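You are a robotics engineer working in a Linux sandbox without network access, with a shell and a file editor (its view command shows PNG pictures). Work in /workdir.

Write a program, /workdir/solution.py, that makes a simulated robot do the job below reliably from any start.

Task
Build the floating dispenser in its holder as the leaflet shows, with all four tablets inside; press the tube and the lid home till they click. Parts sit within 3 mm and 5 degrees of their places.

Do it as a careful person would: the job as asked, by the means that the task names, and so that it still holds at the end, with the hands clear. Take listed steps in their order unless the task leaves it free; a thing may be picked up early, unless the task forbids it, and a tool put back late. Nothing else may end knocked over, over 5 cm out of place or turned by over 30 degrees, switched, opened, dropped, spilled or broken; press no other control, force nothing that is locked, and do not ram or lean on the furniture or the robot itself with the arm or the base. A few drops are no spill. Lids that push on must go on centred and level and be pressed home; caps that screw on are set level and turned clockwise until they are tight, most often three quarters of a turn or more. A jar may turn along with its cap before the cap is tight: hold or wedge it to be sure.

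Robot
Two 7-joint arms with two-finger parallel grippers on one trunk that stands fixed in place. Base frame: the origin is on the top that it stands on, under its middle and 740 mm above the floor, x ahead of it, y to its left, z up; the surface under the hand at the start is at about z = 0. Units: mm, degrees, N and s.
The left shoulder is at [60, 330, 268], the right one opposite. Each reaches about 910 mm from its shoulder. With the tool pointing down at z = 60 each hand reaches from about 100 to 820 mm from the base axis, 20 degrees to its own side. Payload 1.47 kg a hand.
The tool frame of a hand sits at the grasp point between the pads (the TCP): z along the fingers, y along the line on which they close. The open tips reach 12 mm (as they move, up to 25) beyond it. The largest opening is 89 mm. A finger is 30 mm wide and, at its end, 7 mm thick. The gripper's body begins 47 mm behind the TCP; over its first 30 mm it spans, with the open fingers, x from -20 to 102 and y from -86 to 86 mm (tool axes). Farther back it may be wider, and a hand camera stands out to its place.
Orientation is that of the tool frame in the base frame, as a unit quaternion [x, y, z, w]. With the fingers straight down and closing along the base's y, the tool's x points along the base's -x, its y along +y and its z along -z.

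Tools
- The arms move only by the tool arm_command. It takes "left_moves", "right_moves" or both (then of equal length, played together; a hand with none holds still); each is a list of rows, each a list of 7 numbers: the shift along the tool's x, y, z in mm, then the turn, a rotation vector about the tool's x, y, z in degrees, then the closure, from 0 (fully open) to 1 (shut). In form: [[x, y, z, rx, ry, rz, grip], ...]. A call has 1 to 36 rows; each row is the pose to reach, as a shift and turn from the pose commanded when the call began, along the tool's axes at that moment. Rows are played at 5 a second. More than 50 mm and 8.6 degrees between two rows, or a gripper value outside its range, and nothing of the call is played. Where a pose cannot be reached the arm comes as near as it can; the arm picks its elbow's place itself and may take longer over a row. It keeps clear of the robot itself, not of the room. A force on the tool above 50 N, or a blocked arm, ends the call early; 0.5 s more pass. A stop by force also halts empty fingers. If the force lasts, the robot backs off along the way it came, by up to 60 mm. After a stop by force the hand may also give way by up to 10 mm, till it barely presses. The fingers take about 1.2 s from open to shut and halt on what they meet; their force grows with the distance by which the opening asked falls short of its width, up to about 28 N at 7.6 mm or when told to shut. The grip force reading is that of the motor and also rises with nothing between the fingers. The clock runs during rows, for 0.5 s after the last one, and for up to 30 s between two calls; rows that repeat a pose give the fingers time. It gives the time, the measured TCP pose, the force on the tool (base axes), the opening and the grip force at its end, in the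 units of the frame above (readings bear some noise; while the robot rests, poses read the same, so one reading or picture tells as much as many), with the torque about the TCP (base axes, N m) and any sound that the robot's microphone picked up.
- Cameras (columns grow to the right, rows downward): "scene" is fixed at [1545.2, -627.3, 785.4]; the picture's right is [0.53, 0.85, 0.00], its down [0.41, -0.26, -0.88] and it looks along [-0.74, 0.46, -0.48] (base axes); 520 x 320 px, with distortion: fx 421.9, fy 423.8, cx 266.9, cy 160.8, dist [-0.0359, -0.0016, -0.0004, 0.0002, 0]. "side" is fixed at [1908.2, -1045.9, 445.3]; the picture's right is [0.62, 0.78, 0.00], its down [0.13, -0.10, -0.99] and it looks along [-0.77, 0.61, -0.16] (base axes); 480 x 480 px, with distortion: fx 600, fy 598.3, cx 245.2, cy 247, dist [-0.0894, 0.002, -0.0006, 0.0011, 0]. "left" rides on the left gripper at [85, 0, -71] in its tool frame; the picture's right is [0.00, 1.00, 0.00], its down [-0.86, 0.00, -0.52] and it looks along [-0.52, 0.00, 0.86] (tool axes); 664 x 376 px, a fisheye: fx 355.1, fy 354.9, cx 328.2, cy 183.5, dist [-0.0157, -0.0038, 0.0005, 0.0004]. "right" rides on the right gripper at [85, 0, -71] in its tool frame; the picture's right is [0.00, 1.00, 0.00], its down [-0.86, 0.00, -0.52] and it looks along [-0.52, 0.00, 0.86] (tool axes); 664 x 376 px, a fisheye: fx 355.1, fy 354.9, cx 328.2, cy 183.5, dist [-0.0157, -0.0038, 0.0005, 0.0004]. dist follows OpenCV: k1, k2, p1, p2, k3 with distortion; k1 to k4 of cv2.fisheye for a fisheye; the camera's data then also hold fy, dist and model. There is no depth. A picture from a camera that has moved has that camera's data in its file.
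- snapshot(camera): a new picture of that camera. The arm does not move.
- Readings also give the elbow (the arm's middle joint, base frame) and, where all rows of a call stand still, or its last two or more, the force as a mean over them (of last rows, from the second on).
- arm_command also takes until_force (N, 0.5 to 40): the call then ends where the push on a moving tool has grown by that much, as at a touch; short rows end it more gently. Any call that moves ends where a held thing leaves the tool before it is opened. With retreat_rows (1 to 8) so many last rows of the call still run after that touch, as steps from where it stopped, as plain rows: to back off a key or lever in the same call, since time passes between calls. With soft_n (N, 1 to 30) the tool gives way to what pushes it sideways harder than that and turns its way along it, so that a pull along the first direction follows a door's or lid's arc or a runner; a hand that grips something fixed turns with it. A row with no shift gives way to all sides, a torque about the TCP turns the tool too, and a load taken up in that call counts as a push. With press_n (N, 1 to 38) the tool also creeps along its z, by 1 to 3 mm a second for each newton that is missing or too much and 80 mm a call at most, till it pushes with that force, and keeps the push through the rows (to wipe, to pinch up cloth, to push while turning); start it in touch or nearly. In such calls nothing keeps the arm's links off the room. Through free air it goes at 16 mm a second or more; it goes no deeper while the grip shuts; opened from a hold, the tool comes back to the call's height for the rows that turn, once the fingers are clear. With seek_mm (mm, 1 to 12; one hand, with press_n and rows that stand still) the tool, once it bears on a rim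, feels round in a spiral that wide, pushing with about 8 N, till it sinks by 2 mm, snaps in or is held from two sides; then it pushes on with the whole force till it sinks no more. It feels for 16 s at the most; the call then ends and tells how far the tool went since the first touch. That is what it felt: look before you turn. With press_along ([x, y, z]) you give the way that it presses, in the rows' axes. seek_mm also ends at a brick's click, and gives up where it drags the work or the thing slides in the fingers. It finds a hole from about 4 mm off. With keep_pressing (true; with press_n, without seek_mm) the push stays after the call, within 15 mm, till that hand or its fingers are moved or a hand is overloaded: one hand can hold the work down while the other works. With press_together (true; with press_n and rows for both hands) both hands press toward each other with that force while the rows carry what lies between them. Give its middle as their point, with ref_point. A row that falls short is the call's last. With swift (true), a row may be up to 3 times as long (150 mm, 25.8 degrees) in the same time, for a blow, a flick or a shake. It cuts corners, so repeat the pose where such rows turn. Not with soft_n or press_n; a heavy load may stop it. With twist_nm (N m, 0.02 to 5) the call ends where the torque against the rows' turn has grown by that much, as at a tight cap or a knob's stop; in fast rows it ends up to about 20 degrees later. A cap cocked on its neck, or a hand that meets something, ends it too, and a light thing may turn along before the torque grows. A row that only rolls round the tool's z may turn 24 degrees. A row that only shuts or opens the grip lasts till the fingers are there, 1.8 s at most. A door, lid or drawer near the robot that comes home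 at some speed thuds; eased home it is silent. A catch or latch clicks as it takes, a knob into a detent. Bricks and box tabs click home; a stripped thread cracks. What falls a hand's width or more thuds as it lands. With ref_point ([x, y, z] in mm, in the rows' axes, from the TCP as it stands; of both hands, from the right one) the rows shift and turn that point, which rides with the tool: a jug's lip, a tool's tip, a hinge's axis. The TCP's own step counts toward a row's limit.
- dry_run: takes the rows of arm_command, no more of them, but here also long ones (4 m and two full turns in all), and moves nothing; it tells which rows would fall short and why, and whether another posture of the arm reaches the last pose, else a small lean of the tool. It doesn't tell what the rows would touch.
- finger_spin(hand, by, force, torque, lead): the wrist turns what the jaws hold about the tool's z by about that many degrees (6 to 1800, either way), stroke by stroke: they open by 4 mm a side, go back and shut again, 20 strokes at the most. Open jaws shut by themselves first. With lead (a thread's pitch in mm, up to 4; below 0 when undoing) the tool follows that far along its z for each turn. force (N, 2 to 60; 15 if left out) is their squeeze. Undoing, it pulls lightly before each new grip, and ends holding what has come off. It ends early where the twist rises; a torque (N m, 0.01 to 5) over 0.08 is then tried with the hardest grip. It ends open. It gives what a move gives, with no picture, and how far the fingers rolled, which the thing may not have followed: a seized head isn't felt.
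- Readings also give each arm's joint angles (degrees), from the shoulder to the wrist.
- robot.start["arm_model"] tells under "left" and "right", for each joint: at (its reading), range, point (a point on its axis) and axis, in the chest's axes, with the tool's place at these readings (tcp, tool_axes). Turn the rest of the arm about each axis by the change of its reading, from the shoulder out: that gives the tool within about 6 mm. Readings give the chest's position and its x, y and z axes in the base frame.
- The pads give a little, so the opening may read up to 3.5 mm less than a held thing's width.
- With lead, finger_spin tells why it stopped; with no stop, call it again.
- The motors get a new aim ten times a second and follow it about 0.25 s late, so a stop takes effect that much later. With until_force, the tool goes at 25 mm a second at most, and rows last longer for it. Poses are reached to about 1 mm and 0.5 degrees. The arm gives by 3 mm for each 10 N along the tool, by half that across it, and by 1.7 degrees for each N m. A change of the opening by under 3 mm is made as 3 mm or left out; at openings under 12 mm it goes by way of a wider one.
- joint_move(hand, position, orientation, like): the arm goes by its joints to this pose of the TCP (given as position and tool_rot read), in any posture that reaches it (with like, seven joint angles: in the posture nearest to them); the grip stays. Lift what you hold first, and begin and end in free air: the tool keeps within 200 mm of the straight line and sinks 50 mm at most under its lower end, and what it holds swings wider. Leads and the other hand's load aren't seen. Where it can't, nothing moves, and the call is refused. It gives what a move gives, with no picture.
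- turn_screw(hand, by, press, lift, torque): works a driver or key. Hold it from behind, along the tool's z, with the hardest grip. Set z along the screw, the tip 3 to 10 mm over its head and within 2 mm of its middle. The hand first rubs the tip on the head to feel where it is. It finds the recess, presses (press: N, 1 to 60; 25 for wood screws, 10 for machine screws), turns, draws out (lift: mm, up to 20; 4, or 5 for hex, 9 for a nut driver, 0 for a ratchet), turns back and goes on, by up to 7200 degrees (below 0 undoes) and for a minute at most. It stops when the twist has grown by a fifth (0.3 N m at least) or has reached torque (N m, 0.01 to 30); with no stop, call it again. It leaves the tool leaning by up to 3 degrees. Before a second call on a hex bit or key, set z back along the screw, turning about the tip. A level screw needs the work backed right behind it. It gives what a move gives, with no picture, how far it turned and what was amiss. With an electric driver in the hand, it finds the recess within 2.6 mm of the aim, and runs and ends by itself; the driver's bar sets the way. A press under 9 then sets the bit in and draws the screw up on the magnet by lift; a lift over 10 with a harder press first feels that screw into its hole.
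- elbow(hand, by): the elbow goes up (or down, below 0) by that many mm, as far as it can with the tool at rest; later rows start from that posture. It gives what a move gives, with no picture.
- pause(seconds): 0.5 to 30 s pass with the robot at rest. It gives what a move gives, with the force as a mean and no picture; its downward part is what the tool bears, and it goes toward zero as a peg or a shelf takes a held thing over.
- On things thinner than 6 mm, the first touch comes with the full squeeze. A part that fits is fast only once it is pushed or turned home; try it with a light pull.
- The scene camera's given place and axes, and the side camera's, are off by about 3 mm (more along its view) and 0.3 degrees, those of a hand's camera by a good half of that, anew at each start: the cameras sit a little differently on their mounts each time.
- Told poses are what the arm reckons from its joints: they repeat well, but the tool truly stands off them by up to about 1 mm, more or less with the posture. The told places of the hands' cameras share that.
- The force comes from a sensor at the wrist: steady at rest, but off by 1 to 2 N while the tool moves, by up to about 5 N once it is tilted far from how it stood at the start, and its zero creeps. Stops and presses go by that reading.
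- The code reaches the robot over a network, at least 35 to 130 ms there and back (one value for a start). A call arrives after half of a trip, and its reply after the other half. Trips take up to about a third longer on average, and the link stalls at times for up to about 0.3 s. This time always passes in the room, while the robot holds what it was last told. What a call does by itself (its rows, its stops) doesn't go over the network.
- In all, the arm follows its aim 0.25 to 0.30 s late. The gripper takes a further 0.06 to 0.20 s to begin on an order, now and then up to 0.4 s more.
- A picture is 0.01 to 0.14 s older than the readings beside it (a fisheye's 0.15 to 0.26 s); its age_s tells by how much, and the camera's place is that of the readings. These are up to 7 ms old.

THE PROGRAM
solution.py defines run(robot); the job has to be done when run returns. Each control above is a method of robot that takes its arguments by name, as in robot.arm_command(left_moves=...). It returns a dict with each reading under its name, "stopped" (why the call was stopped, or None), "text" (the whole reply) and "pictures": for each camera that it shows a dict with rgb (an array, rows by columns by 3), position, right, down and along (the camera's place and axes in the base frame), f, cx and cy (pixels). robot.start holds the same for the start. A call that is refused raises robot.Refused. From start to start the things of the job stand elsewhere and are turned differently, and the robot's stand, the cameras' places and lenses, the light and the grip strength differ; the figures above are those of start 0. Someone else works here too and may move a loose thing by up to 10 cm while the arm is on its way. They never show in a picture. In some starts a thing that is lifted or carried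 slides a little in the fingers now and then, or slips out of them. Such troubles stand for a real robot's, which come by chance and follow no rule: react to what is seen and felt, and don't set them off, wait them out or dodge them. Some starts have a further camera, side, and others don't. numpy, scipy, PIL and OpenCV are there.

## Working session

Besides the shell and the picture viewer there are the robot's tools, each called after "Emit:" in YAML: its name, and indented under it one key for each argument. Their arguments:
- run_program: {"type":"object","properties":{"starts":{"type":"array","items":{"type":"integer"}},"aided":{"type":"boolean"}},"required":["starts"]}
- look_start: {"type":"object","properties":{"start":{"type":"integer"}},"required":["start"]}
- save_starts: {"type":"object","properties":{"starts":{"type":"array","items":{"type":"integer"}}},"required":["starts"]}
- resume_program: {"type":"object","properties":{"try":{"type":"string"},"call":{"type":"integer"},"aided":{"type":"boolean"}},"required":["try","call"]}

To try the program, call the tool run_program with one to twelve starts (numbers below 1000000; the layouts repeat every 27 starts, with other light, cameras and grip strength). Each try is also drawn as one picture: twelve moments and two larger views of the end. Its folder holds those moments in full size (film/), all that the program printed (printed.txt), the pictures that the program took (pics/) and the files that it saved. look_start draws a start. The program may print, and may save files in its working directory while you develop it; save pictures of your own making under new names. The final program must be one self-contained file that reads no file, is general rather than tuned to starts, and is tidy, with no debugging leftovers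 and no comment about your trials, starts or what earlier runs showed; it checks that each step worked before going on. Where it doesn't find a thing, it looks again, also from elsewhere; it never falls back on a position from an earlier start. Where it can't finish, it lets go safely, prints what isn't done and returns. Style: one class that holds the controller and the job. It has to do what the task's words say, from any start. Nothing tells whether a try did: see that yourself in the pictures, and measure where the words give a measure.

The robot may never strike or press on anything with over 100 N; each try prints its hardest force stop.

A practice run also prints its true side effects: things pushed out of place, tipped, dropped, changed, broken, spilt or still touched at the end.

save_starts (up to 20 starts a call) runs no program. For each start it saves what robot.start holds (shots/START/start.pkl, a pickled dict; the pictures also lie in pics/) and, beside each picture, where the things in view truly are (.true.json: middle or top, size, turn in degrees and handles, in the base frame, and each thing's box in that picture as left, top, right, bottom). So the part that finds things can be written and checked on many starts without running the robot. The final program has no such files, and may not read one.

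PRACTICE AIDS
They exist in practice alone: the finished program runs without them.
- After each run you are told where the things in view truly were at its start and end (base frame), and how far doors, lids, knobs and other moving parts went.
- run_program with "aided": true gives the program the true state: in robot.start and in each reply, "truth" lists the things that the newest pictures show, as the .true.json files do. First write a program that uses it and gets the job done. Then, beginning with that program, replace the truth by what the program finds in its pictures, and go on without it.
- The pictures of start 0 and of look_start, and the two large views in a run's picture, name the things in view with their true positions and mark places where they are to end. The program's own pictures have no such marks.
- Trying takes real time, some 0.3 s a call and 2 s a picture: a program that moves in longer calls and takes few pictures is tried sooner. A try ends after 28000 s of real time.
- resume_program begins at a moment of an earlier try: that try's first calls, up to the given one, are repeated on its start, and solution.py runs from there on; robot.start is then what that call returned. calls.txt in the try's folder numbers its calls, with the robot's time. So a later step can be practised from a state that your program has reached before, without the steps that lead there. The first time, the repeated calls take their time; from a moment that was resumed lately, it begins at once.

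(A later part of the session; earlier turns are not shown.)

View /workdir/dev/a.png

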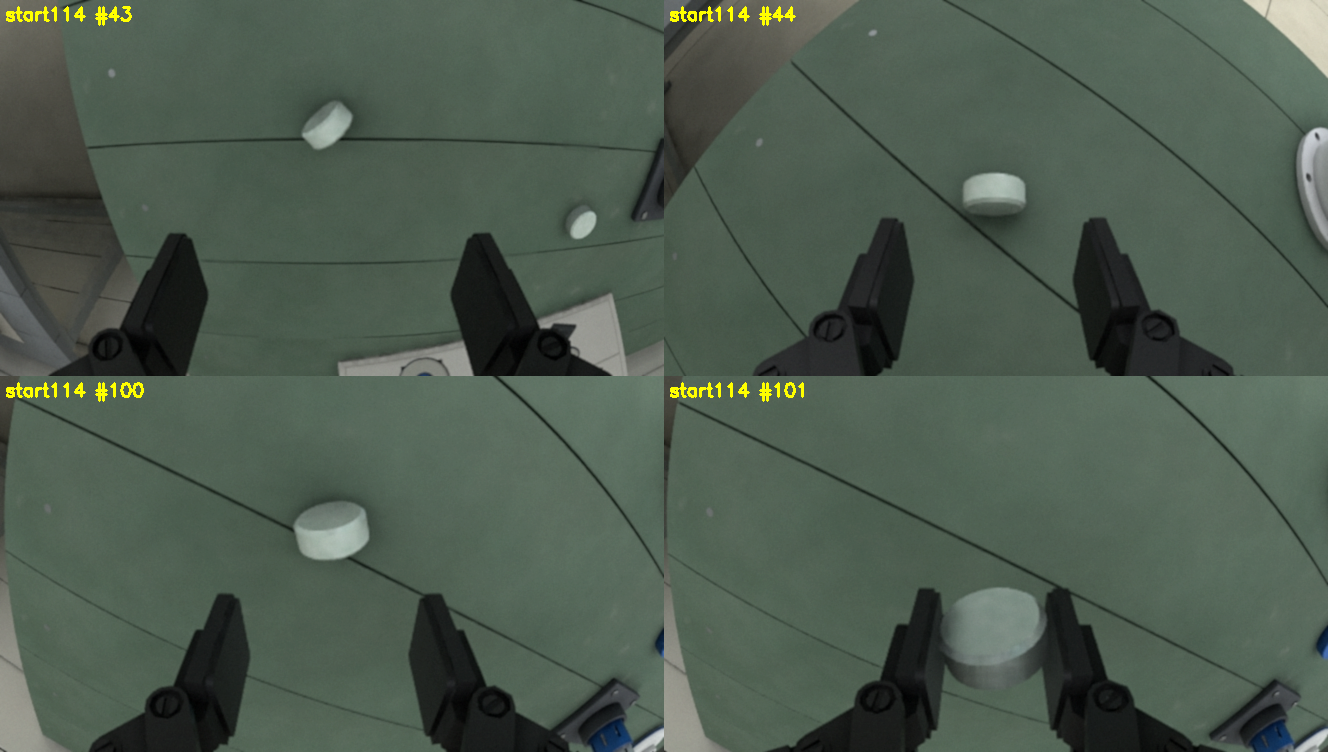

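```bash
cd /workdir && wc -l src/*.py && cat dev/build.sh && cat dev/ed.py
```

```text
   84 src/10_head.py
  138 src/20_parts.py
  188 src/30_vision.py
  318 src/40_finding.py
  224 src/50_arms.py
  821 src/60_job.py
 1773 total
#!/bin/bash
# usage: build.sh [extra dev files appended]
cd /workdir; cat src/*.py "$@" > solution.py; python -c "import ast;ast.parse(open('/workdir/solution.py').read())"
P,V,F,A,J=['/workdir/src/%s.py'%n for n in ('20_parts','30_vision','40_finding','50_arms','60_job')]; H='/workdir/src/10_head.py'
def sub(path, old, new):
    s=open(path).read(); assert s.count(old)==1,(path,old,s.count(old)); open(path,'w').write(s.replace(old,new))
def between(path, a, b, new):
    s=open(path).read(); assert s.count(a)==1,(a,s.count(a)); i=s.index(a); j=s.index(b,i); open(path,'w').write(s[:i]+new+s[j:])
```

```bash
cd /workdir && cat src/10_head.py src/20_parts.py src/30_vision.py
```

```text
"""Builds the floating dispenser in its holder, in the leaflet's order: flow sleeve, ballast
weight, tablet tube (pressed home), four tablets, float, lid (pressed home).

Units are mm, degrees and N; positions are in the robot's base frame unless told otherwise.
"""
from itertools import islice
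from types import SimpleNamespace

import cv2
import numpy as np
from scipy import ndimage
from scipy.optimize import least_squares
from scipy.spatial.transform import Rotation

# ------------------------------------------------------------------------------------------
# The robot
# ------------------------------------------------------------------------------------------
HANDS = ("left", "right")
SIDE = {"left": 1, "right": -1}
OTHER = {"left": "right", "right": "left"}
UP = np.array([0.0, 0.0, 1.0])
TOOL_DOWN = np.diag([-1.0, 1.0, -1.0])
FULL_OPENING = 89.0
CAMERA_PLACE = np.array([85.0, 0.0, -71.0])
CAMERA_PITCH = 31.1
ROW_SHIFT, ROW_TURN, CALL_ROWS = 42.0, 8.0, 21
STRAIGHTEST_ELBOW = 42.0
PEDESTAL_RADIUS = 78.0
SURVEY_POSES = (((400, 170, 410), 0), ((250, 190, 375), -31), ((400, 170, 410), 20), ((330, 120, 470), -10))


def turn(vector):
    """Rotation matrix of a rotation vector in degrees."""
    return Rotation.from_rotvec(vector, degrees=True).as_matrix()


def turn_between(first, second):
    """Rotation vector, in the base frame, that takes one orientation to another."""
    return Rotation.from_matrix(second @ first.T).as_rotvec(degrees=True)


def unit(vector):
    return vector / (np.linalg.norm(vector, axis=-1, keepdims=True) + 1e-12)


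def wrap(angle):
    return (angle + 180.0) % 360.0 - 180.0


def heading(vector):
    return np.degrees(np.arctan2(vector[1], vector[0]))


def level(angle):
    """Horizontal unit vector with the given heading."""
    return np.array([np.cos(np.radians(angle)), np.sin(np.radians(angle)), 0.0])


def slant(axis):
    """Angle between a unit vector and the vertical."""
    return np.degrees(np.arccos(np.clip(axis[2], -1.0, 1.0)))


def attitude(yaw, tilt=0.0):
    """Tool orientation whose camera faces `yaw` and whose fingers lean by `tilt` that way."""
    return turn([0, 0, yaw]) @ turn([0, -tilt, 0]) @ TOOL_DOWN


def yaw_and_tilt(rot):
    yaw = heading(rot[:, 1]) - 90.0
    return yaw, np.degrees(np.arctan2(rot[:, 2] @ level(yaw), -rot[2, 2]))


def frame_along(axis):
    """Any orientation whose z is the given axis."""
    first = unit(np.cross([0.0, 1.0, 0.0] if abs(axis[1]) < 0.9 else [1.0, 0.0, 0.0], axis))
    return np.column_stack([first, np.cross(axis, first), axis])


def tip_reach(opening):
    """How far the finger tips stand beyond the TCP; the fingers swing on 55 mm links."""
    return np.sqrt(55.0 ** 2 - (opening / 2 - 9.0) ** 2) - 30.0


# ------------------------------------------------------------------------------------------
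# The parts
# ------------------------------------------------------------------------------------------
def round_part(colour, section, rims, walls, outline, core, **more):
    """A body of revolution. `section` is its (radius, height) polygon, `rims` are the circles
    that show as edges, `walls` its cylinders (radius, from, to); the circles `outline` bound its
    patch of colour from outside and `core` from inside. Heights are kept from the part's middle."""
    section = np.array(section, float)
    radius, height = section.max(0)
    solid = np.zeros((int(height * 4) + 9, int(radius * 4) + 9), np.uint8)
    cv2.fillPoly(solid, [np.round(section * 4 + [0, 4]).astype(np.int32)], 1)
    solid = cv2.erode(solid, np.ones((5, 5), np.uint8))
    middle = np.array([0.0, height / 2])
    return SimpleNamespace(
        colour=colour, radius=radius, height=height, solid=solid,
        rims=np.array(rims, float) - middle, outline=np.array(outline, float) - middle,
        core=np.array(core, float) - middle,
        walls=np.array(walls, float).reshape(-1, 3) - [0.0, height / 2, height / 2], **more)


# width: where it is gripped; grip: height of the finger tips over its foot for building it in;
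# lowest: the same for shifting or turning it; seat: height of its foot in the finished dispenser.
PARTS = {
    "sleeve": round_part(
        "blue",
        [(0, 0), (25, 0), (26, 1), (26, 58), (23.5, 58), (23.5, 18), (18, 18), (18, 4), (0, 4)],
        rims=[(25.8, 58), (23.5, 58), (25.6, 0.6)], walls=[(26, 2, 56)],
        outline=[(25.6, 0.5), (26, 58)], core=[(25.6, 0.5), (26, 58)],
        width=52.0, grip=36.0, lowest=25.0, seat=12.0),
    "ballast": round_part(
        "pale", [(0, 0), (15.5, 0), (17, 1.5), (17, 11.5), (15.5, 13), (0, 13)],
        rims=[(15.4, 13), (17, 1.5)], walls=[],
        outline=[(17, 2), (17, 12)], core=[(16, 0.5), (16, 12.5)],
        width=34.0, grip=4.5, lowest=3.0, seat=16.5),
    "tube": round_part(
        "pale",
        [(0, 0), (20.5, 0), (22.2, 2), (22.2, 69.5), (28, 69.5), (28, 73.5), (22.2, 73.5),
         (22.2, 125), (20.1, 125), (20.1, 3.5), (0, 3.5)],
        rims=[(20.7, 125), (28, 73.5), (28, 70), (22, 1.5)],
        walls=[(22.2, 4, 68), (22.2, 76, 123)],
        outline=[(21.5, 0.5), (28, 69.5), (28, 73.5), (22.2, 125)], core=[(21.5, 1), (22.2, 125)],
        width=44.4, grip=76.0, lowest=76.0, seat=30.5),
    "tablet": round_part(
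        "pale", [(0, 0), (15.8, 0), (18, 2.3), (18, 13.7), (15.8, 16), (0, 16)],
        rims=[(16, 16), (18, 13.7), (18, 2.3), (16, 0)], walls=[(18, 4, 12)],
        outline=[(17.5, 4), (17.5, 15)], core=[(16.5, 0.5), (16.5, 15.5)],
        width=36.0, grip=7.0, lowest=3.0, seat=34.0),
    "float": round_part(
        "pale",
        [(22.5, 0), (50, 0), (68.4, 9), (68.4, 14), (60, 19), (27.8, 25), (27.8, 38), (22.5, 38)],
        rims=[(27.7, 37.7), (22.5, 37.7), (67.6, 14)], walls=[],
        outline=[(68, 14), (27.8, 38)], core=[(66, 15)],
        width=55.6, grip=27.0, lowest=26.5, seat=104.0),
    "lid": round_part(
        "blue", [(22.7, 0), (26.4, 0), (26.4, 16), (25.4, 17), (0, 17), (0, 13), (22.7, 13)],
        rims=[(26.2, 16.4), (26.2, 0.5), (22.7, 0)], walls=[(26.4, 4, 13)],
        outline=[(26.3, 0.5), (26.3, 16.4)], core=[(26.3, 0.5), (26.3, 16.4)],
        width=52.8, grip=5.0, lowest=3.0, seat=142.5),
}
# What shows from above once a part is built in: its edges, and a circle on its upper face.
TOP_RIMS = {"sleeve": [(25.8, 58), (23.5, 58)], "tube": [(22.2, 125), (20.1, 125)], "float": [(68.2, 14)],
            "lid": [(26.2, 16.4)]}
TOP_FACES = {"sleeve": (24.7, 58), "ballast": (9, 13), "tube": (21.1, 125), "float": (45, 21.8), "lid": (14, 17)}
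BUILD_ORDER = ("sleeve", "ballast", "tube", "tablet", "tablet", "tablet", "tablet", "float", "lid")
LOOKS_LIKE = {"ballast": "tablet"}
DROPPED_IN = ("ballast", "tablet")
PRESS_FORCES = {"tube": (16, 22, 28, 34), "lid": (12, 16, 20)}
PRESSING_OPENING = 35.0
WIDEST_BALLAST = 34.4
FINGER_ROOM = 24.0
TUBE_REST_SLANT = 85.0
TUBE_REST_HEIGHT = 27.3
TINT_LIMIT = 0.33
LOOSE_TOP, LIFT = 60.0, 75.0
MOST_SETBACKS = 10

PLATE_HALF, PLATE_TOP = 55.0, 12.0
BOLT_OFFSET, BOLT_TOP = 42.9, 14.5
SOCKET_RADIUS, SOCKET_TOP = 33.5, 34.0
LEAFLET_HALF, LEAFLET_DEPTH, LEAFLET_TOP, LEAFLET_LEAN = 210.0, 193.0, 265.0, 27.0
WALL_GAP = 10.0


def thing(kind, centre, axis=UP, **more):
    return SimpleNamespace(kind=kind, centre=np.array(centre, float), axis=np.array(axis, float), **more)


def seen_from_above(kind):
    """A part's shape with only those edges that show once it is built in."""
    shape = PARTS[kind]
    return SimpleNamespace(**{**vars(shape), "rims": np.array(TOP_RIMS[kind]) - [0.0, shape.height / 2], "walls": []})


def top_of(part):
    return part.centre[2] + PARTS[part.kind].height / 2


def foot_of(part):
    return part.centre[2] - PARTS[part.kind].height / 2


def circles(radii_and_heights, count):
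    """Points and tangents on circles round the z axis."""
    angle = np.linspace(0, 2 * np.pi, count, endpoint=False)
    radius, height = np.asarray(radii_and_heights, float).T[:, :, None]
    points = np.stack([radius * np.cos(angle), radius * np.sin(angle), height + 0 * angle], -1)
    tangents = np.broadcast_to(np.stack([-np.sin(angle), np.cos(angle), 0 * angle], -1), points.shape)
    return points.reshape(-1, 3), tangents.reshape(-1, 3)


def visible_edges(shape, centre, axis, eye):
    """Points and tangents on those edges of a part that can be seen from `eye`."""
    frame = frame_along(axis)
    eye = (eye - centre) @ frame
    points, tangents = ([each] for each in circles(shape.rims, 72))
    for radius, low, high in shape.walls:
        away = np.hypot(eye[0], eye[1])
        if away > 1.2 * radius:
            heights = np.arange(low, high, 2.5)
            for side in (-1, 1):
                foot = radius * level(heading(eye) + side * np.degrees(np.arccos(radius / away)))
                points.append(foot + heights[:, None] * UP)
                tangents.append(np.tile(UP, (len(heights), 1)))
    points, tangents = np.vstack(points), np.vstack(tangents)
    steps = np.arange(0.5, np.hypot(2 * shape.radius, shape.height), 1.0)
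    sight = points[:, None] + unit(eye - points)[:, None] * steps[:, None]
    rows = np.clip((sight[..., 2] + shape.height / 2) * 4 + 4.5, 0, shape.solid.shape[0] - 1)
    columns = np.minimum(np.hypot(sight[..., 0], sight[..., 1]) * 4 + 0.5, shape.solid.shape[1] - 1)
    seen = ~shape.solid[rows.astype(int), columns.astype(int)].any(1)
    return points[seen] @ frame.T + centre, tangents[seen] @ frame.T


def bolt_places(holder):
    """The four bolt heads of a holder given as (x, y, yaw)."""
    return np.array([[holder[0], holder[1], BOLT_TOP] + np.sqrt(2) * BOLT_OFFSET * level(holder[2] + angle)
                     for angle in (45, 135, 225, 315)])


# ------------------------------------------------------------------------------------------
# Cameras
# ------------------------------------------------------------------------------------------
def make_view(picture, opening=None):
    """A picture with its camera. For a hand camera, `opening` is that of the fingers."""
    left, _, right = np.linalg.svd(np.array([picture["right"], picture["down"], picture["along"]], float))
    view = SimpleNamespace(
        rgb=np.asarray(picture["rgb"])[..., :3].astype(np.float32), pos=np.array(picture["position"], float),
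        rot=left @ right, focal=np.array([picture["f"], picture.get("fy", picture["f"])], float),
        middle=np.array([picture["cx"], picture["cy"]], float), fisheye=picture.get("model") == "fisheye",
        dist=np.array(picture.get("dist", [0.0] * 5), float), opening=opening, masks=None)
    view.smooth = cv2.GaussianBlur(view.rgb, (0, 0), 0.7)
    if opening is not None:
        sin, cos = np.sin(np.radians(CAMERA_PITCH)), np.cos(np.radians(CAMERA_PITCH))
        view.tool_rot = view.rot.T @ np.array([[0, 1, 0], [-cos, 0, -sin], [-sin, 0, cos]])
        view.tool_pos = view.pos - view.tool_rot @ CAMERA_PLACE
    return view


def remounted(view, mount):
    """The view with its camera shifted and turned by `mount` (six numbers, camera axes)."""
    return SimpleNamespace(**{**vars(view), "pos": view.pos + mount[:3] @ view.rot, "rot": turn(mount[3:]) @ view.rot})


def distortion(view, value):
    square, k = value * value, view.dist
    if view.fisheye:
        return 1 + square * (k[0] + square * (k[1] + square * (k[2] + square * k[3])))
    return 1 + square * (k[0] + square * k[1])


def project(view, points):
    """Pixels of points; those far off the camera's axis land well outside the picture."""
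    local = (np.asarray(points, float) - view.pos) @ view.rot.T
    across = np.hypot(local[..., 0], local[..., 1]) + 1e-9
    angle = np.arctan2(across, local[..., 2])
    spread = np.minimum(angle, 1.5) if view.fisheye else np.tan(np.minimum(angle, 1.0))
    return local[..., :2] * (spread * distortion(view, spread) / across)[..., None] * view.focal + view.middle


def sight_lines(view, pixels):
    offset = (np.asarray(pixels, float) - view.middle) / view.focal
    radius = np.hypot(offset[..., 0], offset[..., 1]) + 1e-9
    spread = radius
    for _ in range(5):
        spread = radius / distortion(view, spread)
    angle = spread if view.fisheye else np.arctan(spread)
    return np.concatenate([offset * (np.sin(angle) / radius)[..., None], np.cos(angle)[..., None]], -1) @ view.rot


def at_height(view, pixels, height):
    """Where the sight lines of pixels meet a level plane."""
    lines = sight_lines(view, pixels)
    return view.pos + lines * ((height - view.pos[2]) / np.minimum(lines[..., 2], -1e-3))[..., None]


def in_picture(view, pixels, margin=0.0):
    size = np.array(view.rgb.shape[1::-1]) - 1
    return ((pixels >= margin) & (pixels <= size - margin)).all(-1)


def sample(image, pixels):
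    """Values of an image at a two-dimensional array of pixels."""
    pixels = pixels.astype(np.float32)
    return cv2.remap(image, pixels[..., 0], pixels[..., 1], cv2.INTER_LINEAR)


def finger_boxes(opening):
    """The fingers and their links as boxes (low corner, high corner) in the tool frame."""
    tip, half = tip_reach(opening), opening / 2
    one = [((-15, half, tip - 20), (15, half + 7, tip)),
           ((-15, half, tip - 52), (15, half + 14, tip - 18)),
           ((-15, half + 2, tip - 75), (15, half + 30, tip - 40))]
    return np.array(one + [((low[0], -high[1], low[2]), (high[0], -low[1], high[2])) for low, high in one], float)


def behind_fingers(view, points, margin=0.0):
    """Which points the fingers hide from the hand's camera."""
    if view.opening is None:
        return np.zeros(len(points), bool)
    eye = (view.pos - view.tool_pos) @ view.tool_rot
    lines = (points - view.pos) @ view.tool_rot + 1e-9
    boxes = finger_boxes(view.opening) + np.array([-margin, margin])[:, None]
    cuts = (boxes[:, :, None, :] - eye) / lines
    enter, leave = cuts.min(1).max(-1), cuts.max(1).min(-1)
    return ((enter < leave) & (enter > 0) & (enter < 1)).any(0)


def colour_masks(view):
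    """Sorts the pixels into table, blue, pale and dark by how they differ from the table's green."""
    if view.masks is None:
        logs = np.log(cv2.GaussianBlur(view.rgb, (0, 0), 1.3) + 4)
        green = 2 * logs[..., 1] - logs[..., 0] - logs[..., 2]
        blue = logs[..., 2] - logs[..., 1]
        light = np.log(view.smooth.mean(-1) + 4)
        usable = (blue < 0.05) & (light > 3.5)
        likely = usable & (green > np.percentile(green[usable], 85) - 0.1)
        strength = np.median(green[likely])
        green, blue, light = green - strength, blue - np.median(blue[likely]), light - np.median(light[likely])
        is_blue = (blue > 0.33) & (logs[..., 2] - logs[..., 0] > 0.3)
        is_table = (green > -0.4 * strength) & (light < 0.38) & ~is_blue
        rest = ~is_table & ~is_blue
        free = np.ones(light.shape, bool)
        if view.opening is not None:
            grid = np.stack(np.meshgrid(np.arange(0, light.shape[1], 4), np.arange(0, light.shape[0], 4)), -1)
            hidden = behind_fingers(view, view.pos + 500 * sight_lines(view, grid).reshape(-1, 3), 0.8)
            free = ~np.kron(hidden.reshape(grid.shape[:2]), np.ones((4, 4), bool))[:light.shape[0], :light.shape[1]]
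        view.masks = dict(table=is_table & free, blue=is_blue & free, pale=rest & (light > -0.05) & free,
                          dark=rest & (light <= -0.05) & free, free=free, green=1 + green / strength, light=light)
    return view.masks


# ------------------------------------------------------------------------------------------
# Measuring a part by its edges
# ------------------------------------------------------------------------------------------
def moved(part, twist):
    """The part shifted and turned about its middle by six numbers."""
    return thing(part.kind, part.centre + twist[:3], turn(twist[3:]) @ part.axis)


def edge_profiles(view, part, shape, twists, reach):
    """Edge strength across each visible edge of a part, and how far each twist shifts that edge."""
    points, tangents = visible_edges(shape, part.centre, part.axis, view.pos)
    pixels = project(view, points)
    keep = in_picture(view, pixels, 3) & ~behind_fingers(view, points, 0.3)
    points, tangents, pixels = points[keep], tangents[keep], pixels[keep]
    offsets = np.arange(-reach, reach + 0.01, 0.5)
    if not len(points):
        return np.zeros((0, len(offsets))), np.zeros((0, len(twists)))
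    along = unit(project(view, points + 0.1 * tangents) - pixels)
    normal = along[:, ::-1] * [1, -1]
    line = pixels[:, None] + normal[:, None] * offsets[:, None]
    colours = sum(sample(view.smooth, line + step * along[:, None]) for step in (-1.5, 0, 1.5)) / 3
    strength = np.linalg.norm(np.gradient(colours, 0.5, axis=1), axis=-1) * in_picture(view, line, 1)
    motions = twists[:, None, :3] + np.cross(np.radians(twists[:, None, 3:]), points - part.centre)
    shifts = ((project(view, points + 0.01 * motions) - pixels) * normal).sum(-1).T / 0.01
    return ndimage.gaussian_filter1d(strength, 0.8, axis=1), shifts


def fit_edges(views, part, twists, search=0, shape=None):
    """Fits a part's pose to the edges in some views. Each row of `twists` is one way in which it
    may be off, scaled to the expected size of that error; the first `search` of them are tried on
    a grid before the fine fit. The result's `support` is the share of its edges that was found."""
    shape, twists = shape or PARTS[part.kind], np.array(twists, float)
    amounts = np.zeros(len(twists))

    def profiles(reach):
        found = [edge_profiles(view, moved(part, amounts @ twists), shape, twists, reach) for view in views]
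        return np.vstack([each[0] for each in found]), np.vstack([each[1] for each in found])

    for span in (2.0, 0.6) if search else ():
        strength, shifts = profiles(30)
        strength = ndimage.gaussian_filter1d(strength / (strength + 8), span, axis=1)
        grid = np.stack(np.meshgrid(*[np.linspace(-span, span, 21 if search > 2 else 41)] * search), -1)
        grid = grid.reshape(-1, search)
        columns = np.clip(np.round(grid @ shifts[:, :search].T * 2).astype(int) + 60, 0, 120)
        amounts[:search] += grid[strength[np.arange(len(strength)), columns].sum(1).argmax()]
    support = 0.0
    for reach in (3.0, 2.0, 2.0, 2.0):
        strength, shifts = profiles(reach)
        if len(strength) < 12:
            break
        rows, peak = np.arange(len(strength)), strength.argmax(1)
        inner = np.clip(peak, 1, strength.shape[1] - 2)
        before, top, after = (strength[rows, inner + step] for step in (-1, 0, 1))
        offset = (inner + np.clip((before - after) / (2 * (before - 2 * top + after) - 1e-6), -1, 1)) / 2 - reach
        weight = (peak == inner) * np.clip((top - 1.5) / 5, 0, 1)
        step = np.zeros(len(twists))
        for _ in range(4):
            error = offset - shifts @ step
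            robust = weight / (1 + (error / 0.6) ** 2) ** 2 if step.any() else weight
            step = np.linalg.solve((shifts.T * robust) @ shifts + np.eye(len(twists)),
                                   (shifts.T * robust) @ offset - amounts)
        amounts += step
        support = np.mean((weight > 0.2) & (abs(offset - shifts @ step) < 1.0))
    result = moved(part, amounts @ twists)
    result.support = support
    return result


def twists_along(rot, *errors):
    """Rows for fit_edges from pairs (index of the shift or turn along the axes `rot`, its size)."""
    rows = np.zeros((len(errors), 6))
    for row, (index, size) in zip(rows, errors):
        row[index // 3 * 3:index // 3 * 3 + 3] = size * rot[:, index % 3]
    return rows
```

```bash
cd /workdir && cat src/40_finding.py
```

```text
# ------------------------------------------------------------------------------------------
# Finding the holder, the leaflet and the wall
# ------------------------------------------------------------------------------------------
CELL = 5.0
GROUND = np.stack(np.meshgrid(np.arange(-100, 1400, CELL), np.arange(-900, 900, CELL), indexing="ij"), -1)


def ground_maps(views, height=0.0):
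    """Maps from above: where any view shows bare table, and where the views show pale or dark."""
    points = np.dstack([GROUND, np.full(GROUND.shape[:2], height)])
    counts = {name: np.zeros(GROUND.shape[:2]) for name in ("table", "pale", "dark", "free")}
    for view in views:
        pixels = project(view, points)
        for name, count in counts.items():
            count += sample(colour_masks(view)[name].astype(np.float32), pixels) * in_picture(view, pixels, 1)
    table = ndimage.binary_opening(counts["table"] > 0.6, iterations=2)
    labels = ndimage.label(table)[0]
    table &= labels == np.bincount(labels[table], minlength=1).argmax()
    shares = {name: counts[name] / np.maximum(counts["free"], 1) * ~table for name in ("pale", "dark")}
    return dict(table=table * 1.0, covered=(counts["free"] > 0.5) & ~table, **shares)


def best_match(layers, size, yaws):
    """Score, place and yaw at which a pattern fits best. A layer is a map and a function that
    tells which places (ahead, aside) of the pattern should show on that map."""
    steps = np.arange(-size, size + 1, CELL)
    x, y = np.meshgrid(steps, steps, indexing="ij")
    best = (-np.inf, None, None)
    for yaw in yaws:
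        cos, sin, _ = level(yaw)
        score = 0
        for image, region in layers:
            kernel = region(cos * x + sin * y, abs(cos * y - sin * x)).astype(np.float32)
            score = score + cv2.filter2D(image.astype(np.float32), -1, kernel / kernel.sum(), borderType=0)
        if score.max() / len(layers) > best[0]:
            best = (score.max() / len(layers), GROUND[np.unravel_index(score.argmax(), score.shape)], yaw)
    return best


def find_holder(views):
    """The dark square plate as (x, y, yaw), or None."""
    maps = ground_maps(views, PLATE_TOP)
    dark = maps["dark"] * (np.linalg.norm(GROUND, axis=-1) > 110)
    score, place, yaw = best_match(
        [(dark, lambda ahead, aside: np.maximum(abs(ahead), aside) < PLATE_HALF),
         (maps["table"], lambda ahead, aside: abs(np.maximum(abs(ahead), aside) - PLATE_HALF - 8) < 8)],
        110, range(-44, 46, 2))
    return np.array([*place, yaw]) if score > 0.7 else None


def find_leaflet(views):
    """The middle of the leaflet's lower edge and the way in which it leans, or None."""
    maps = ground_maps(views)
    score, place, yaw = best_match(
        [(maps["table"], lambda ahead, aside: (abs(ahead + 12) < 12) & (aside < LEAFLET_HALF)),
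         (maps["pale"], lambda ahead, aside: (abs(ahead - 12) < 12) & (aside < LEAFLET_HALF)),
         (maps["covered"], lambda ahead, aside: (abs(ahead - 90) < 90) & (aside < LEAFLET_HALF)),
         (maps["table"], lambda ahead, aside: (abs(ahead - 45) < 45) & (abs(aside - LEAFLET_HALF - 15) < 15))],
        290, np.arange(-135, 135, 1.5))
    return np.array([*place, yaw]) if score > 0.75 else None


def find_wall(views, holder, leaflet):
    """The wall behind the leaflet, which runs along the table: its direction and its distance."""
    away = level(holder[2] + 90 * np.round((leaflet[2] - holder[2]) / 90))[:2]
    cells = GROUND[ground_maps(views)["table"] > 0]
    strips = np.round(cells @ [-away[1], away[0]] / 40)
    edge = np.percentile([(cells[strips == strip] @ away).max() for strip in np.unique(strips)], 75)
    behind = leaflet[:2] + LEAFLET_DEPTH * level(leaflet[2])[:2]
    return np.append(away, 0.0), max(edge, behind @ away) + WALL_GAP


def bolt_pixels(view, holder):
    """Pixels of the holder's bolt heads near where they are expected; NaN for those not seen."""
    places, grey = bolt_places(holder), view.rgb.mean(-1)
    rows, columns = np.indices(grey.shape)
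    found = np.full((4, 2), np.nan)
    for index, place in enumerate(places):
        pixel, scale = project(view, place), view.focal[0] / np.linalg.norm(place - view.pos)
        if not in_picture(view, pixel, 13 * scale) or behind_fingers(view, place[None], 6.0)[0]:
            continue
        for radius in (11.0, 9.5, 9.5, 7.6, 7.6):
            near = np.hypot(columns - pixel[0], rows - pixel[1]) < radius * scale
            low, high = np.percentile(grey[near], [25, 88])
            weight = np.clip((grey[near] - low) / (high - low + 1e-6) * 2.5 - 0.5, 0, 1) + 1e-9
            pixel = np.array([weight @ columns[near], weight @ rows[near]]) / weight.sum()
        if high > 1.3 * low:
            found[index] = pixel
    return found


def fit_holder_and_mount(views, holder):
    """Fits the holder and the error of a hand camera's mount to the bolts in that hand's views.
    Gives both, or None where too few bolts agree."""
    mount = np.zeros(6)
    for _ in range(2):
        pixels = np.array([bolt_pixels(remounted(view, mount), holder) for view in views])
        seen = ~np.isnan(pixels[..., 0])
        if seen.sum() < 6:
            return None

        def misfit(values):
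            model = np.array([project(remounted(view, values[3:]), bolt_places(values)) for view in views])
            return np.concatenate([(model - pixels)[seen].ravel(), values[3:6] * 0.15, values[6:] * 1.5])

        result = least_squares(misfit, np.concatenate([holder, mount]), loss="cauchy", f_scale=0.7)
        holder, mount = result.x[:3], result.x[3:]
    return (holder, mount) if np.percentile(abs(result.fun[:-6]), 75) < 1.0 else None


# ------------------------------------------------------------------------------------------
# Finding the loose parts
# ------------------------------------------------------------------------------------------
def resting(kind, place, lying_towards=None):
    """A part at rest on the table: upright, or lying with its top towards a heading."""
    shape = PARTS[kind]
    if lying_towards is None:
        return thing(kind, [*place[:2], shape.height / 2])
    lean, height = (TUBE_REST_SLANT, TUBE_REST_HEIGHT) if kind == "tube" else (90.0, shape.radius)
    axis = np.sin(np.radians(lean)) * level(lying_towards) + np.cos(np.radians(lean)) * UP
    return thing(kind, [*place[:2], height], axis)


def is_lying(part):
    return bool(45 < slant(part.axis) < 135)


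def is_unusual(part):
    """Whether a part rests otherwise than it is laid out: the tube lying, the others upright."""
    return is_lying(part) != (part.kind == "tube") or slant(part.axis) > 135


def patch_maps(view, colour):
    """A view's patches of one colour, and four layers: how well each pixel suits the inside of
    such a part, how well its surroundings, whether it shows table, and whether it is in sight."""
    masks = colour_masks(view)
    if (colour, "patches") not in masks:
        solid = cv2.morphologyEx(masks[colour].astype(np.uint8), cv2.MORPH_CLOSE, np.ones((3, 3), np.uint8)) > 0
        labels = ndimage.label(ndimage.binary_fill_holes(solid) & ~solid)[0]
        holes = (labels > 0) & (np.bincount(labels.ravel())[labels] < 0.06 * labels.size)
        patches = solid | holes
        solid |= holes & ~masks["table"]
        inside = np.where(solid, 1.0, np.where(masks["table"], 0.0, 0.4))
        around = np.where(masks["table"], 1.0, np.where(solid, 0.0, 0.75))
        layers = np.dstack([inside, around, masks["table"], masks["free"]]) * masks["free"][..., None]
        masks[colour, "patches"] = patches, cv2.GaussianBlur(layers.astype(np.float32), (0, 0), 0.8)
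    return masks[colour, "patches"]


def silhouette(view, part, core=False):
    """A part's convex outline in a view. Its core leaves out what may be lost in the shade."""
    shape = PARTS[part.kind]
    corners = circles(shape.core if core else shape.outline, 24)[0] @ frame_along(part.axis).T + part.centre
    if core and shape.colour == "pale" and part.kind != "float":
        corners = corners[corners[:, 2] > 0.3 * corners[:, 2].max()]
    return cv2.convexHull(project(view, corners).astype(np.float32), clockwise=False)[:, 0]


def covers(view, part, point, margin):
    """Whether a point lies within a part's silhouette, widened by `margin` pixels."""
    return cv2.pointPolygonTest(silhouette(view, part), tuple(map(float, project(view, point))), True) > -margin


def rim_pixels(hull, widening):
    """Evenly spaced pixels round a convex outline that is widened by so many pixels."""
    hull = np.vstack([hull, hull[:1]])
    run = np.append(0, np.cumsum(np.linalg.norm(np.diff(hull, axis=0), axis=1)))
    rim = np.column_stack([np.interp(np.linspace(0, run[-1], 48, endpoint=False), run, each) for each in hull.T])
    return rim + widening * unit(np.roll(rim, -1, 0) - np.roll(rim, 1, 0))[:, ::-1] * [1, -1]


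def outline_match(view, part, span, count=9):
    """Slides a part's outline over the table by up to `span`. Gives the best match with the
    view's colours, the share of the outline that is in sight, and the shift."""
    steps = np.linspace(-span, span, count)
    shifts = np.stack(np.meshgrid(steps, steps, 0.0), -1).reshape(-1, 3)
    slide = (project(view, part.centre + shifts) - project(view, part.centre))[:, None]
    slack = view.focal[0] / np.linalg.norm(part.centre - view.pos) * (0.6 + 0.7 * span / (count - 1))
    layers, core = patch_maps(view, PARTS[part.kind].colour)[1], rim_pixels(silhouette(view, part, True), -0.5 - slack)
    inner, deeper = sample(layers, slide + core), sample(layers, slide + 0.6 * core + 0.4 * core.mean(0))
    outer = sample(layers, slide + rim_pixels(silhouette(view, part), 2.0 + slack))
    seen = np.minimum(inner[..., 3].mean(1), outer[..., 3].mean(1))
    filled = (inner[..., 0] * (1 - 0.5 * deeper[..., 2])).sum(1) / (inner[..., 3].sum(1) + 1)
    apart = outer[..., 1].sum(1) / (outer[..., 3].sum(1) + 1)
    score = (filled + apart - 1) * (outer[..., 2].mean(1) > 0.3 * seen) * (seen > 0.3)
    best = score.argmax()
    return score[best], seen[best], shifts[best]


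def is_gone(view, part):
    """Whether a view shows bare table where a part is thought to be."""
    core = rim_pixels(silhouette(view, part, True), 0.0)
    layers = sample(patch_maps(view, "pale")[1], np.array([share * core + (1 - share) * core.mean(0) for share in (0.3, 0.6)]))
    return layers[..., 2].mean() > (0.7 if part.kind == "float" else 0.5)


def patch_middles(view, colour):
    """Middle pixel and inner radius of each patch of a colour that has table beside it."""
    patches, layers = patch_maps(view, colour)
    depth = cv2.GaussianBlur(ndimage.distance_transform_edt(np.pad(patches, 1))[1:-1, 1:-1], (0, 0), 1.5)
    peaks = np.argwhere((depth == ndimage.maximum_filter(depth, 9)) & (depth > 2))
    middles = []
    for row, column in sorted(peaks, key=lambda peak: -depth[tuple(peak)]):
        pixel, radius = np.array([column, row]), depth[row, column]
        ring = pixel + (1.5 * radius + 3) * circles([(1, 0)], 24)[0][None, :, :2]
        if sample(layers, ring)[0, :, 2].mean() > 0.15 and all(
                np.linalg.norm(pixel - other) > 1.2 * size for other, size in middles):
            middles.append((pixel, radius))
    return middles


def fitted_poses(view, kind, pixel, radius, allowed):
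    """The best upright and the best lying pose of a part at a patch with that inner radius."""
    shape = PARTS[kind]
    for headings in [[None]] if kind == "float" else [[None], range(0, 180, 15)]:
        place = at_height(view, pixel, resting(kind, [0, 0], headings[0]).centre[2])
        width = radius * np.linalg.norm(place - view.pos) / view.focal[0]
        if not allowed(place) or not 0.35 * min(shape.radius, shape.height / 2) < width < 1.35 * shape.radius + 4:
            continue
        size, best = max(shape.radius, shape.height / 2), None
        for span, turns in ((0.6 * size, headings), (0.15 * size, (-6, 0, 6)), (0.05 * size, (-2, 0, 2))):
            options = turns if best is None else [None] if best[1] is None else [best[1] + each for each in turns]
            best = max(((outline_match(view, resting(kind, place, each), span), each) for each in options),
                       key=lambda match: match[0][0])
            place = place + best[0][2]
            if best[0][0] < 0.35:
                break
        if best[0][0] > 0.5 and best[0][1] > 0.5:
            part = resting(kind, place, best[1])
            part.view = view
            yield part


def surface_values(view, image, part, rings):
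    """An image's values on circles round a part's axis, and how squarely the wall faces the camera there."""
    points, tangents = (each @ frame_along(part.axis).T for each in circles(rings, 48))
    facing = (np.cross(tangents, part.axis) * unit(view.pos - part.centre - points)).sum(1)
    pixels = project(view, part.centre + points)
    clear = in_picture(view, pixels, 1) & ~behind_fingers(view, part.centre + points, 1.0)
    return sample(image, pixels[None])[0][clear], facing[clear]


def slot_evidence(views, tube):
    """A vector along the tube, away from the end that shows slots; it is longer the plainer that is."""
    lead = 0.0
    for view in views:
        grooves = cv2.morphologyEx(colour_masks(view)["light"], cv2.MORPH_BLACKHAT, np.ones((13, 13), np.uint8))
        ends = [surface_values(view, grooves, tube, [(22.2, end * along) for along in range(18, 52, 3)])
                for end in (-1, 1)]
        if all((facing > 0.35).sum() > 30 for _, facing in ends):
            foot, top = (values[facing > 0.35].mean() for values, facing in ends)
            lead += foot - top
    return lead * tube.axis


def other_way_round(part):
    return part.axis * [-1, -1, 1] if is_lying(part) else -part.axis


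def tints(views, disc):
    """How green a disc looks in each view, the table being 1: tablets are tinted, the ballast is bare metal."""
    found = []
    for view in views:
        face = PARTS[disc.kind].height / 2 * np.sign((view.pos - disc.centre) @ disc.axis)
        image = np.dstack([colour_masks(view)["green"], view.smooth.max(-1)])
        values = surface_values(view, image, disc, [(4, face), (9, face)])[0]
        if len(values) > 60 and np.median(values[:, 1]) < 245:
            found.append(np.median(values[:, 0]))
    return found


def stack_height(view, tablet):
    """How high the top tablet in the tube reaches, by how large its dark disc looks from above."""
    heights = np.arange(10.0, 135.0)
    rings = circles([(PARTS["tablet"].radius, height) for height in heights], 72)[0] + tablet.centre * [1, 1, 0]
    light = sample(colour_masks(view)["light"], project(view, rings).reshape(len(heights), 72, 2))
    light = ndimage.gaussian_filter1d(light, 1, axis=1, mode="wrap")
    edge = heights[ndimage.gaussian_filter1d(light, 2, axis=0, order=1).argmax(0)]
    return np.median(edge + np.roll(edge, 36)) / 2 + 2.3


def is_seated(view, part):
    """Whether a view from above shows a part in its place in the dispenser."""
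    shape = PARTS[part.kind]
    if part.kind == "tablet":
        return min(tints([view], part), default=1.0) > TINT_LIMIT - 0.05 and stack_height(view, part) > top_of(part) - 9
    colour = colour_masks(view)[shape.colour].astype(np.float32)
    face = surface_values(view, colour, part, [np.array(TOP_FACES[part.kind]) - [0.0, shape.height / 2]])[0]
    return face.sum() > 0.6 * len(face) and (part.kind in DROPPED_IN or fit_from_above(view, part).support > 0.3)


def fit_from_above(view, part):
    return fit_edges([view], part, twists_along(np.eye(3), (0, 2.5), (1, 2.5)), 2, seen_from_above(part.kind))


def find_parts(views, kinds, allowed, built=()):
    """The loose parts of these kinds in some views, at `allowed` places and apart from those `built` in."""
    shapes = {"tablet" if kind == "ballast" else kind for kind in kinds}
    candidates = [part for view in views for colour in {PARTS[kind].colour for kind in shapes}
                  for pixel, radius in patch_middles(view, colour) for kind in shapes if PARTS[kind].colour == colour
                  for part in fitted_poses(view, kind, pixel, radius, allowed) if allowed(part.centre)]
    for part in candidates:
        matches = np.array([outline_match(view, part, 3.0 if len(views) > 1 else 0.5, 5)[:2] for view in views])
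        matches[:, 0] -= 0.12 * is_unusual(part)
        part.match = max(matches[:, 0] * (matches[:, 1] > 0.5))
        part.weight = (np.maximum(matches[:, 0] - 0.4, 0) ** 2 * matches[:, 1]).sum()
    found = []
    for part in sorted(candidates, key=lambda each: -each.weight):
        if part.match > 0.6 and not any(is_gone(view, part) for view in views) and not any(
                covers(part.view, other, part.centre, 2) or np.linalg.norm(part.centre - other.centre) < 25
                for other in [*built, *found]):
            found.append(part)
    for part in found:
        part.slots = slot_evidence(views, part) if part.kind == "tube" else np.zeros(3)
        part.tints = tints(views, part) if part.kind == "tablet" else []
    return found
```

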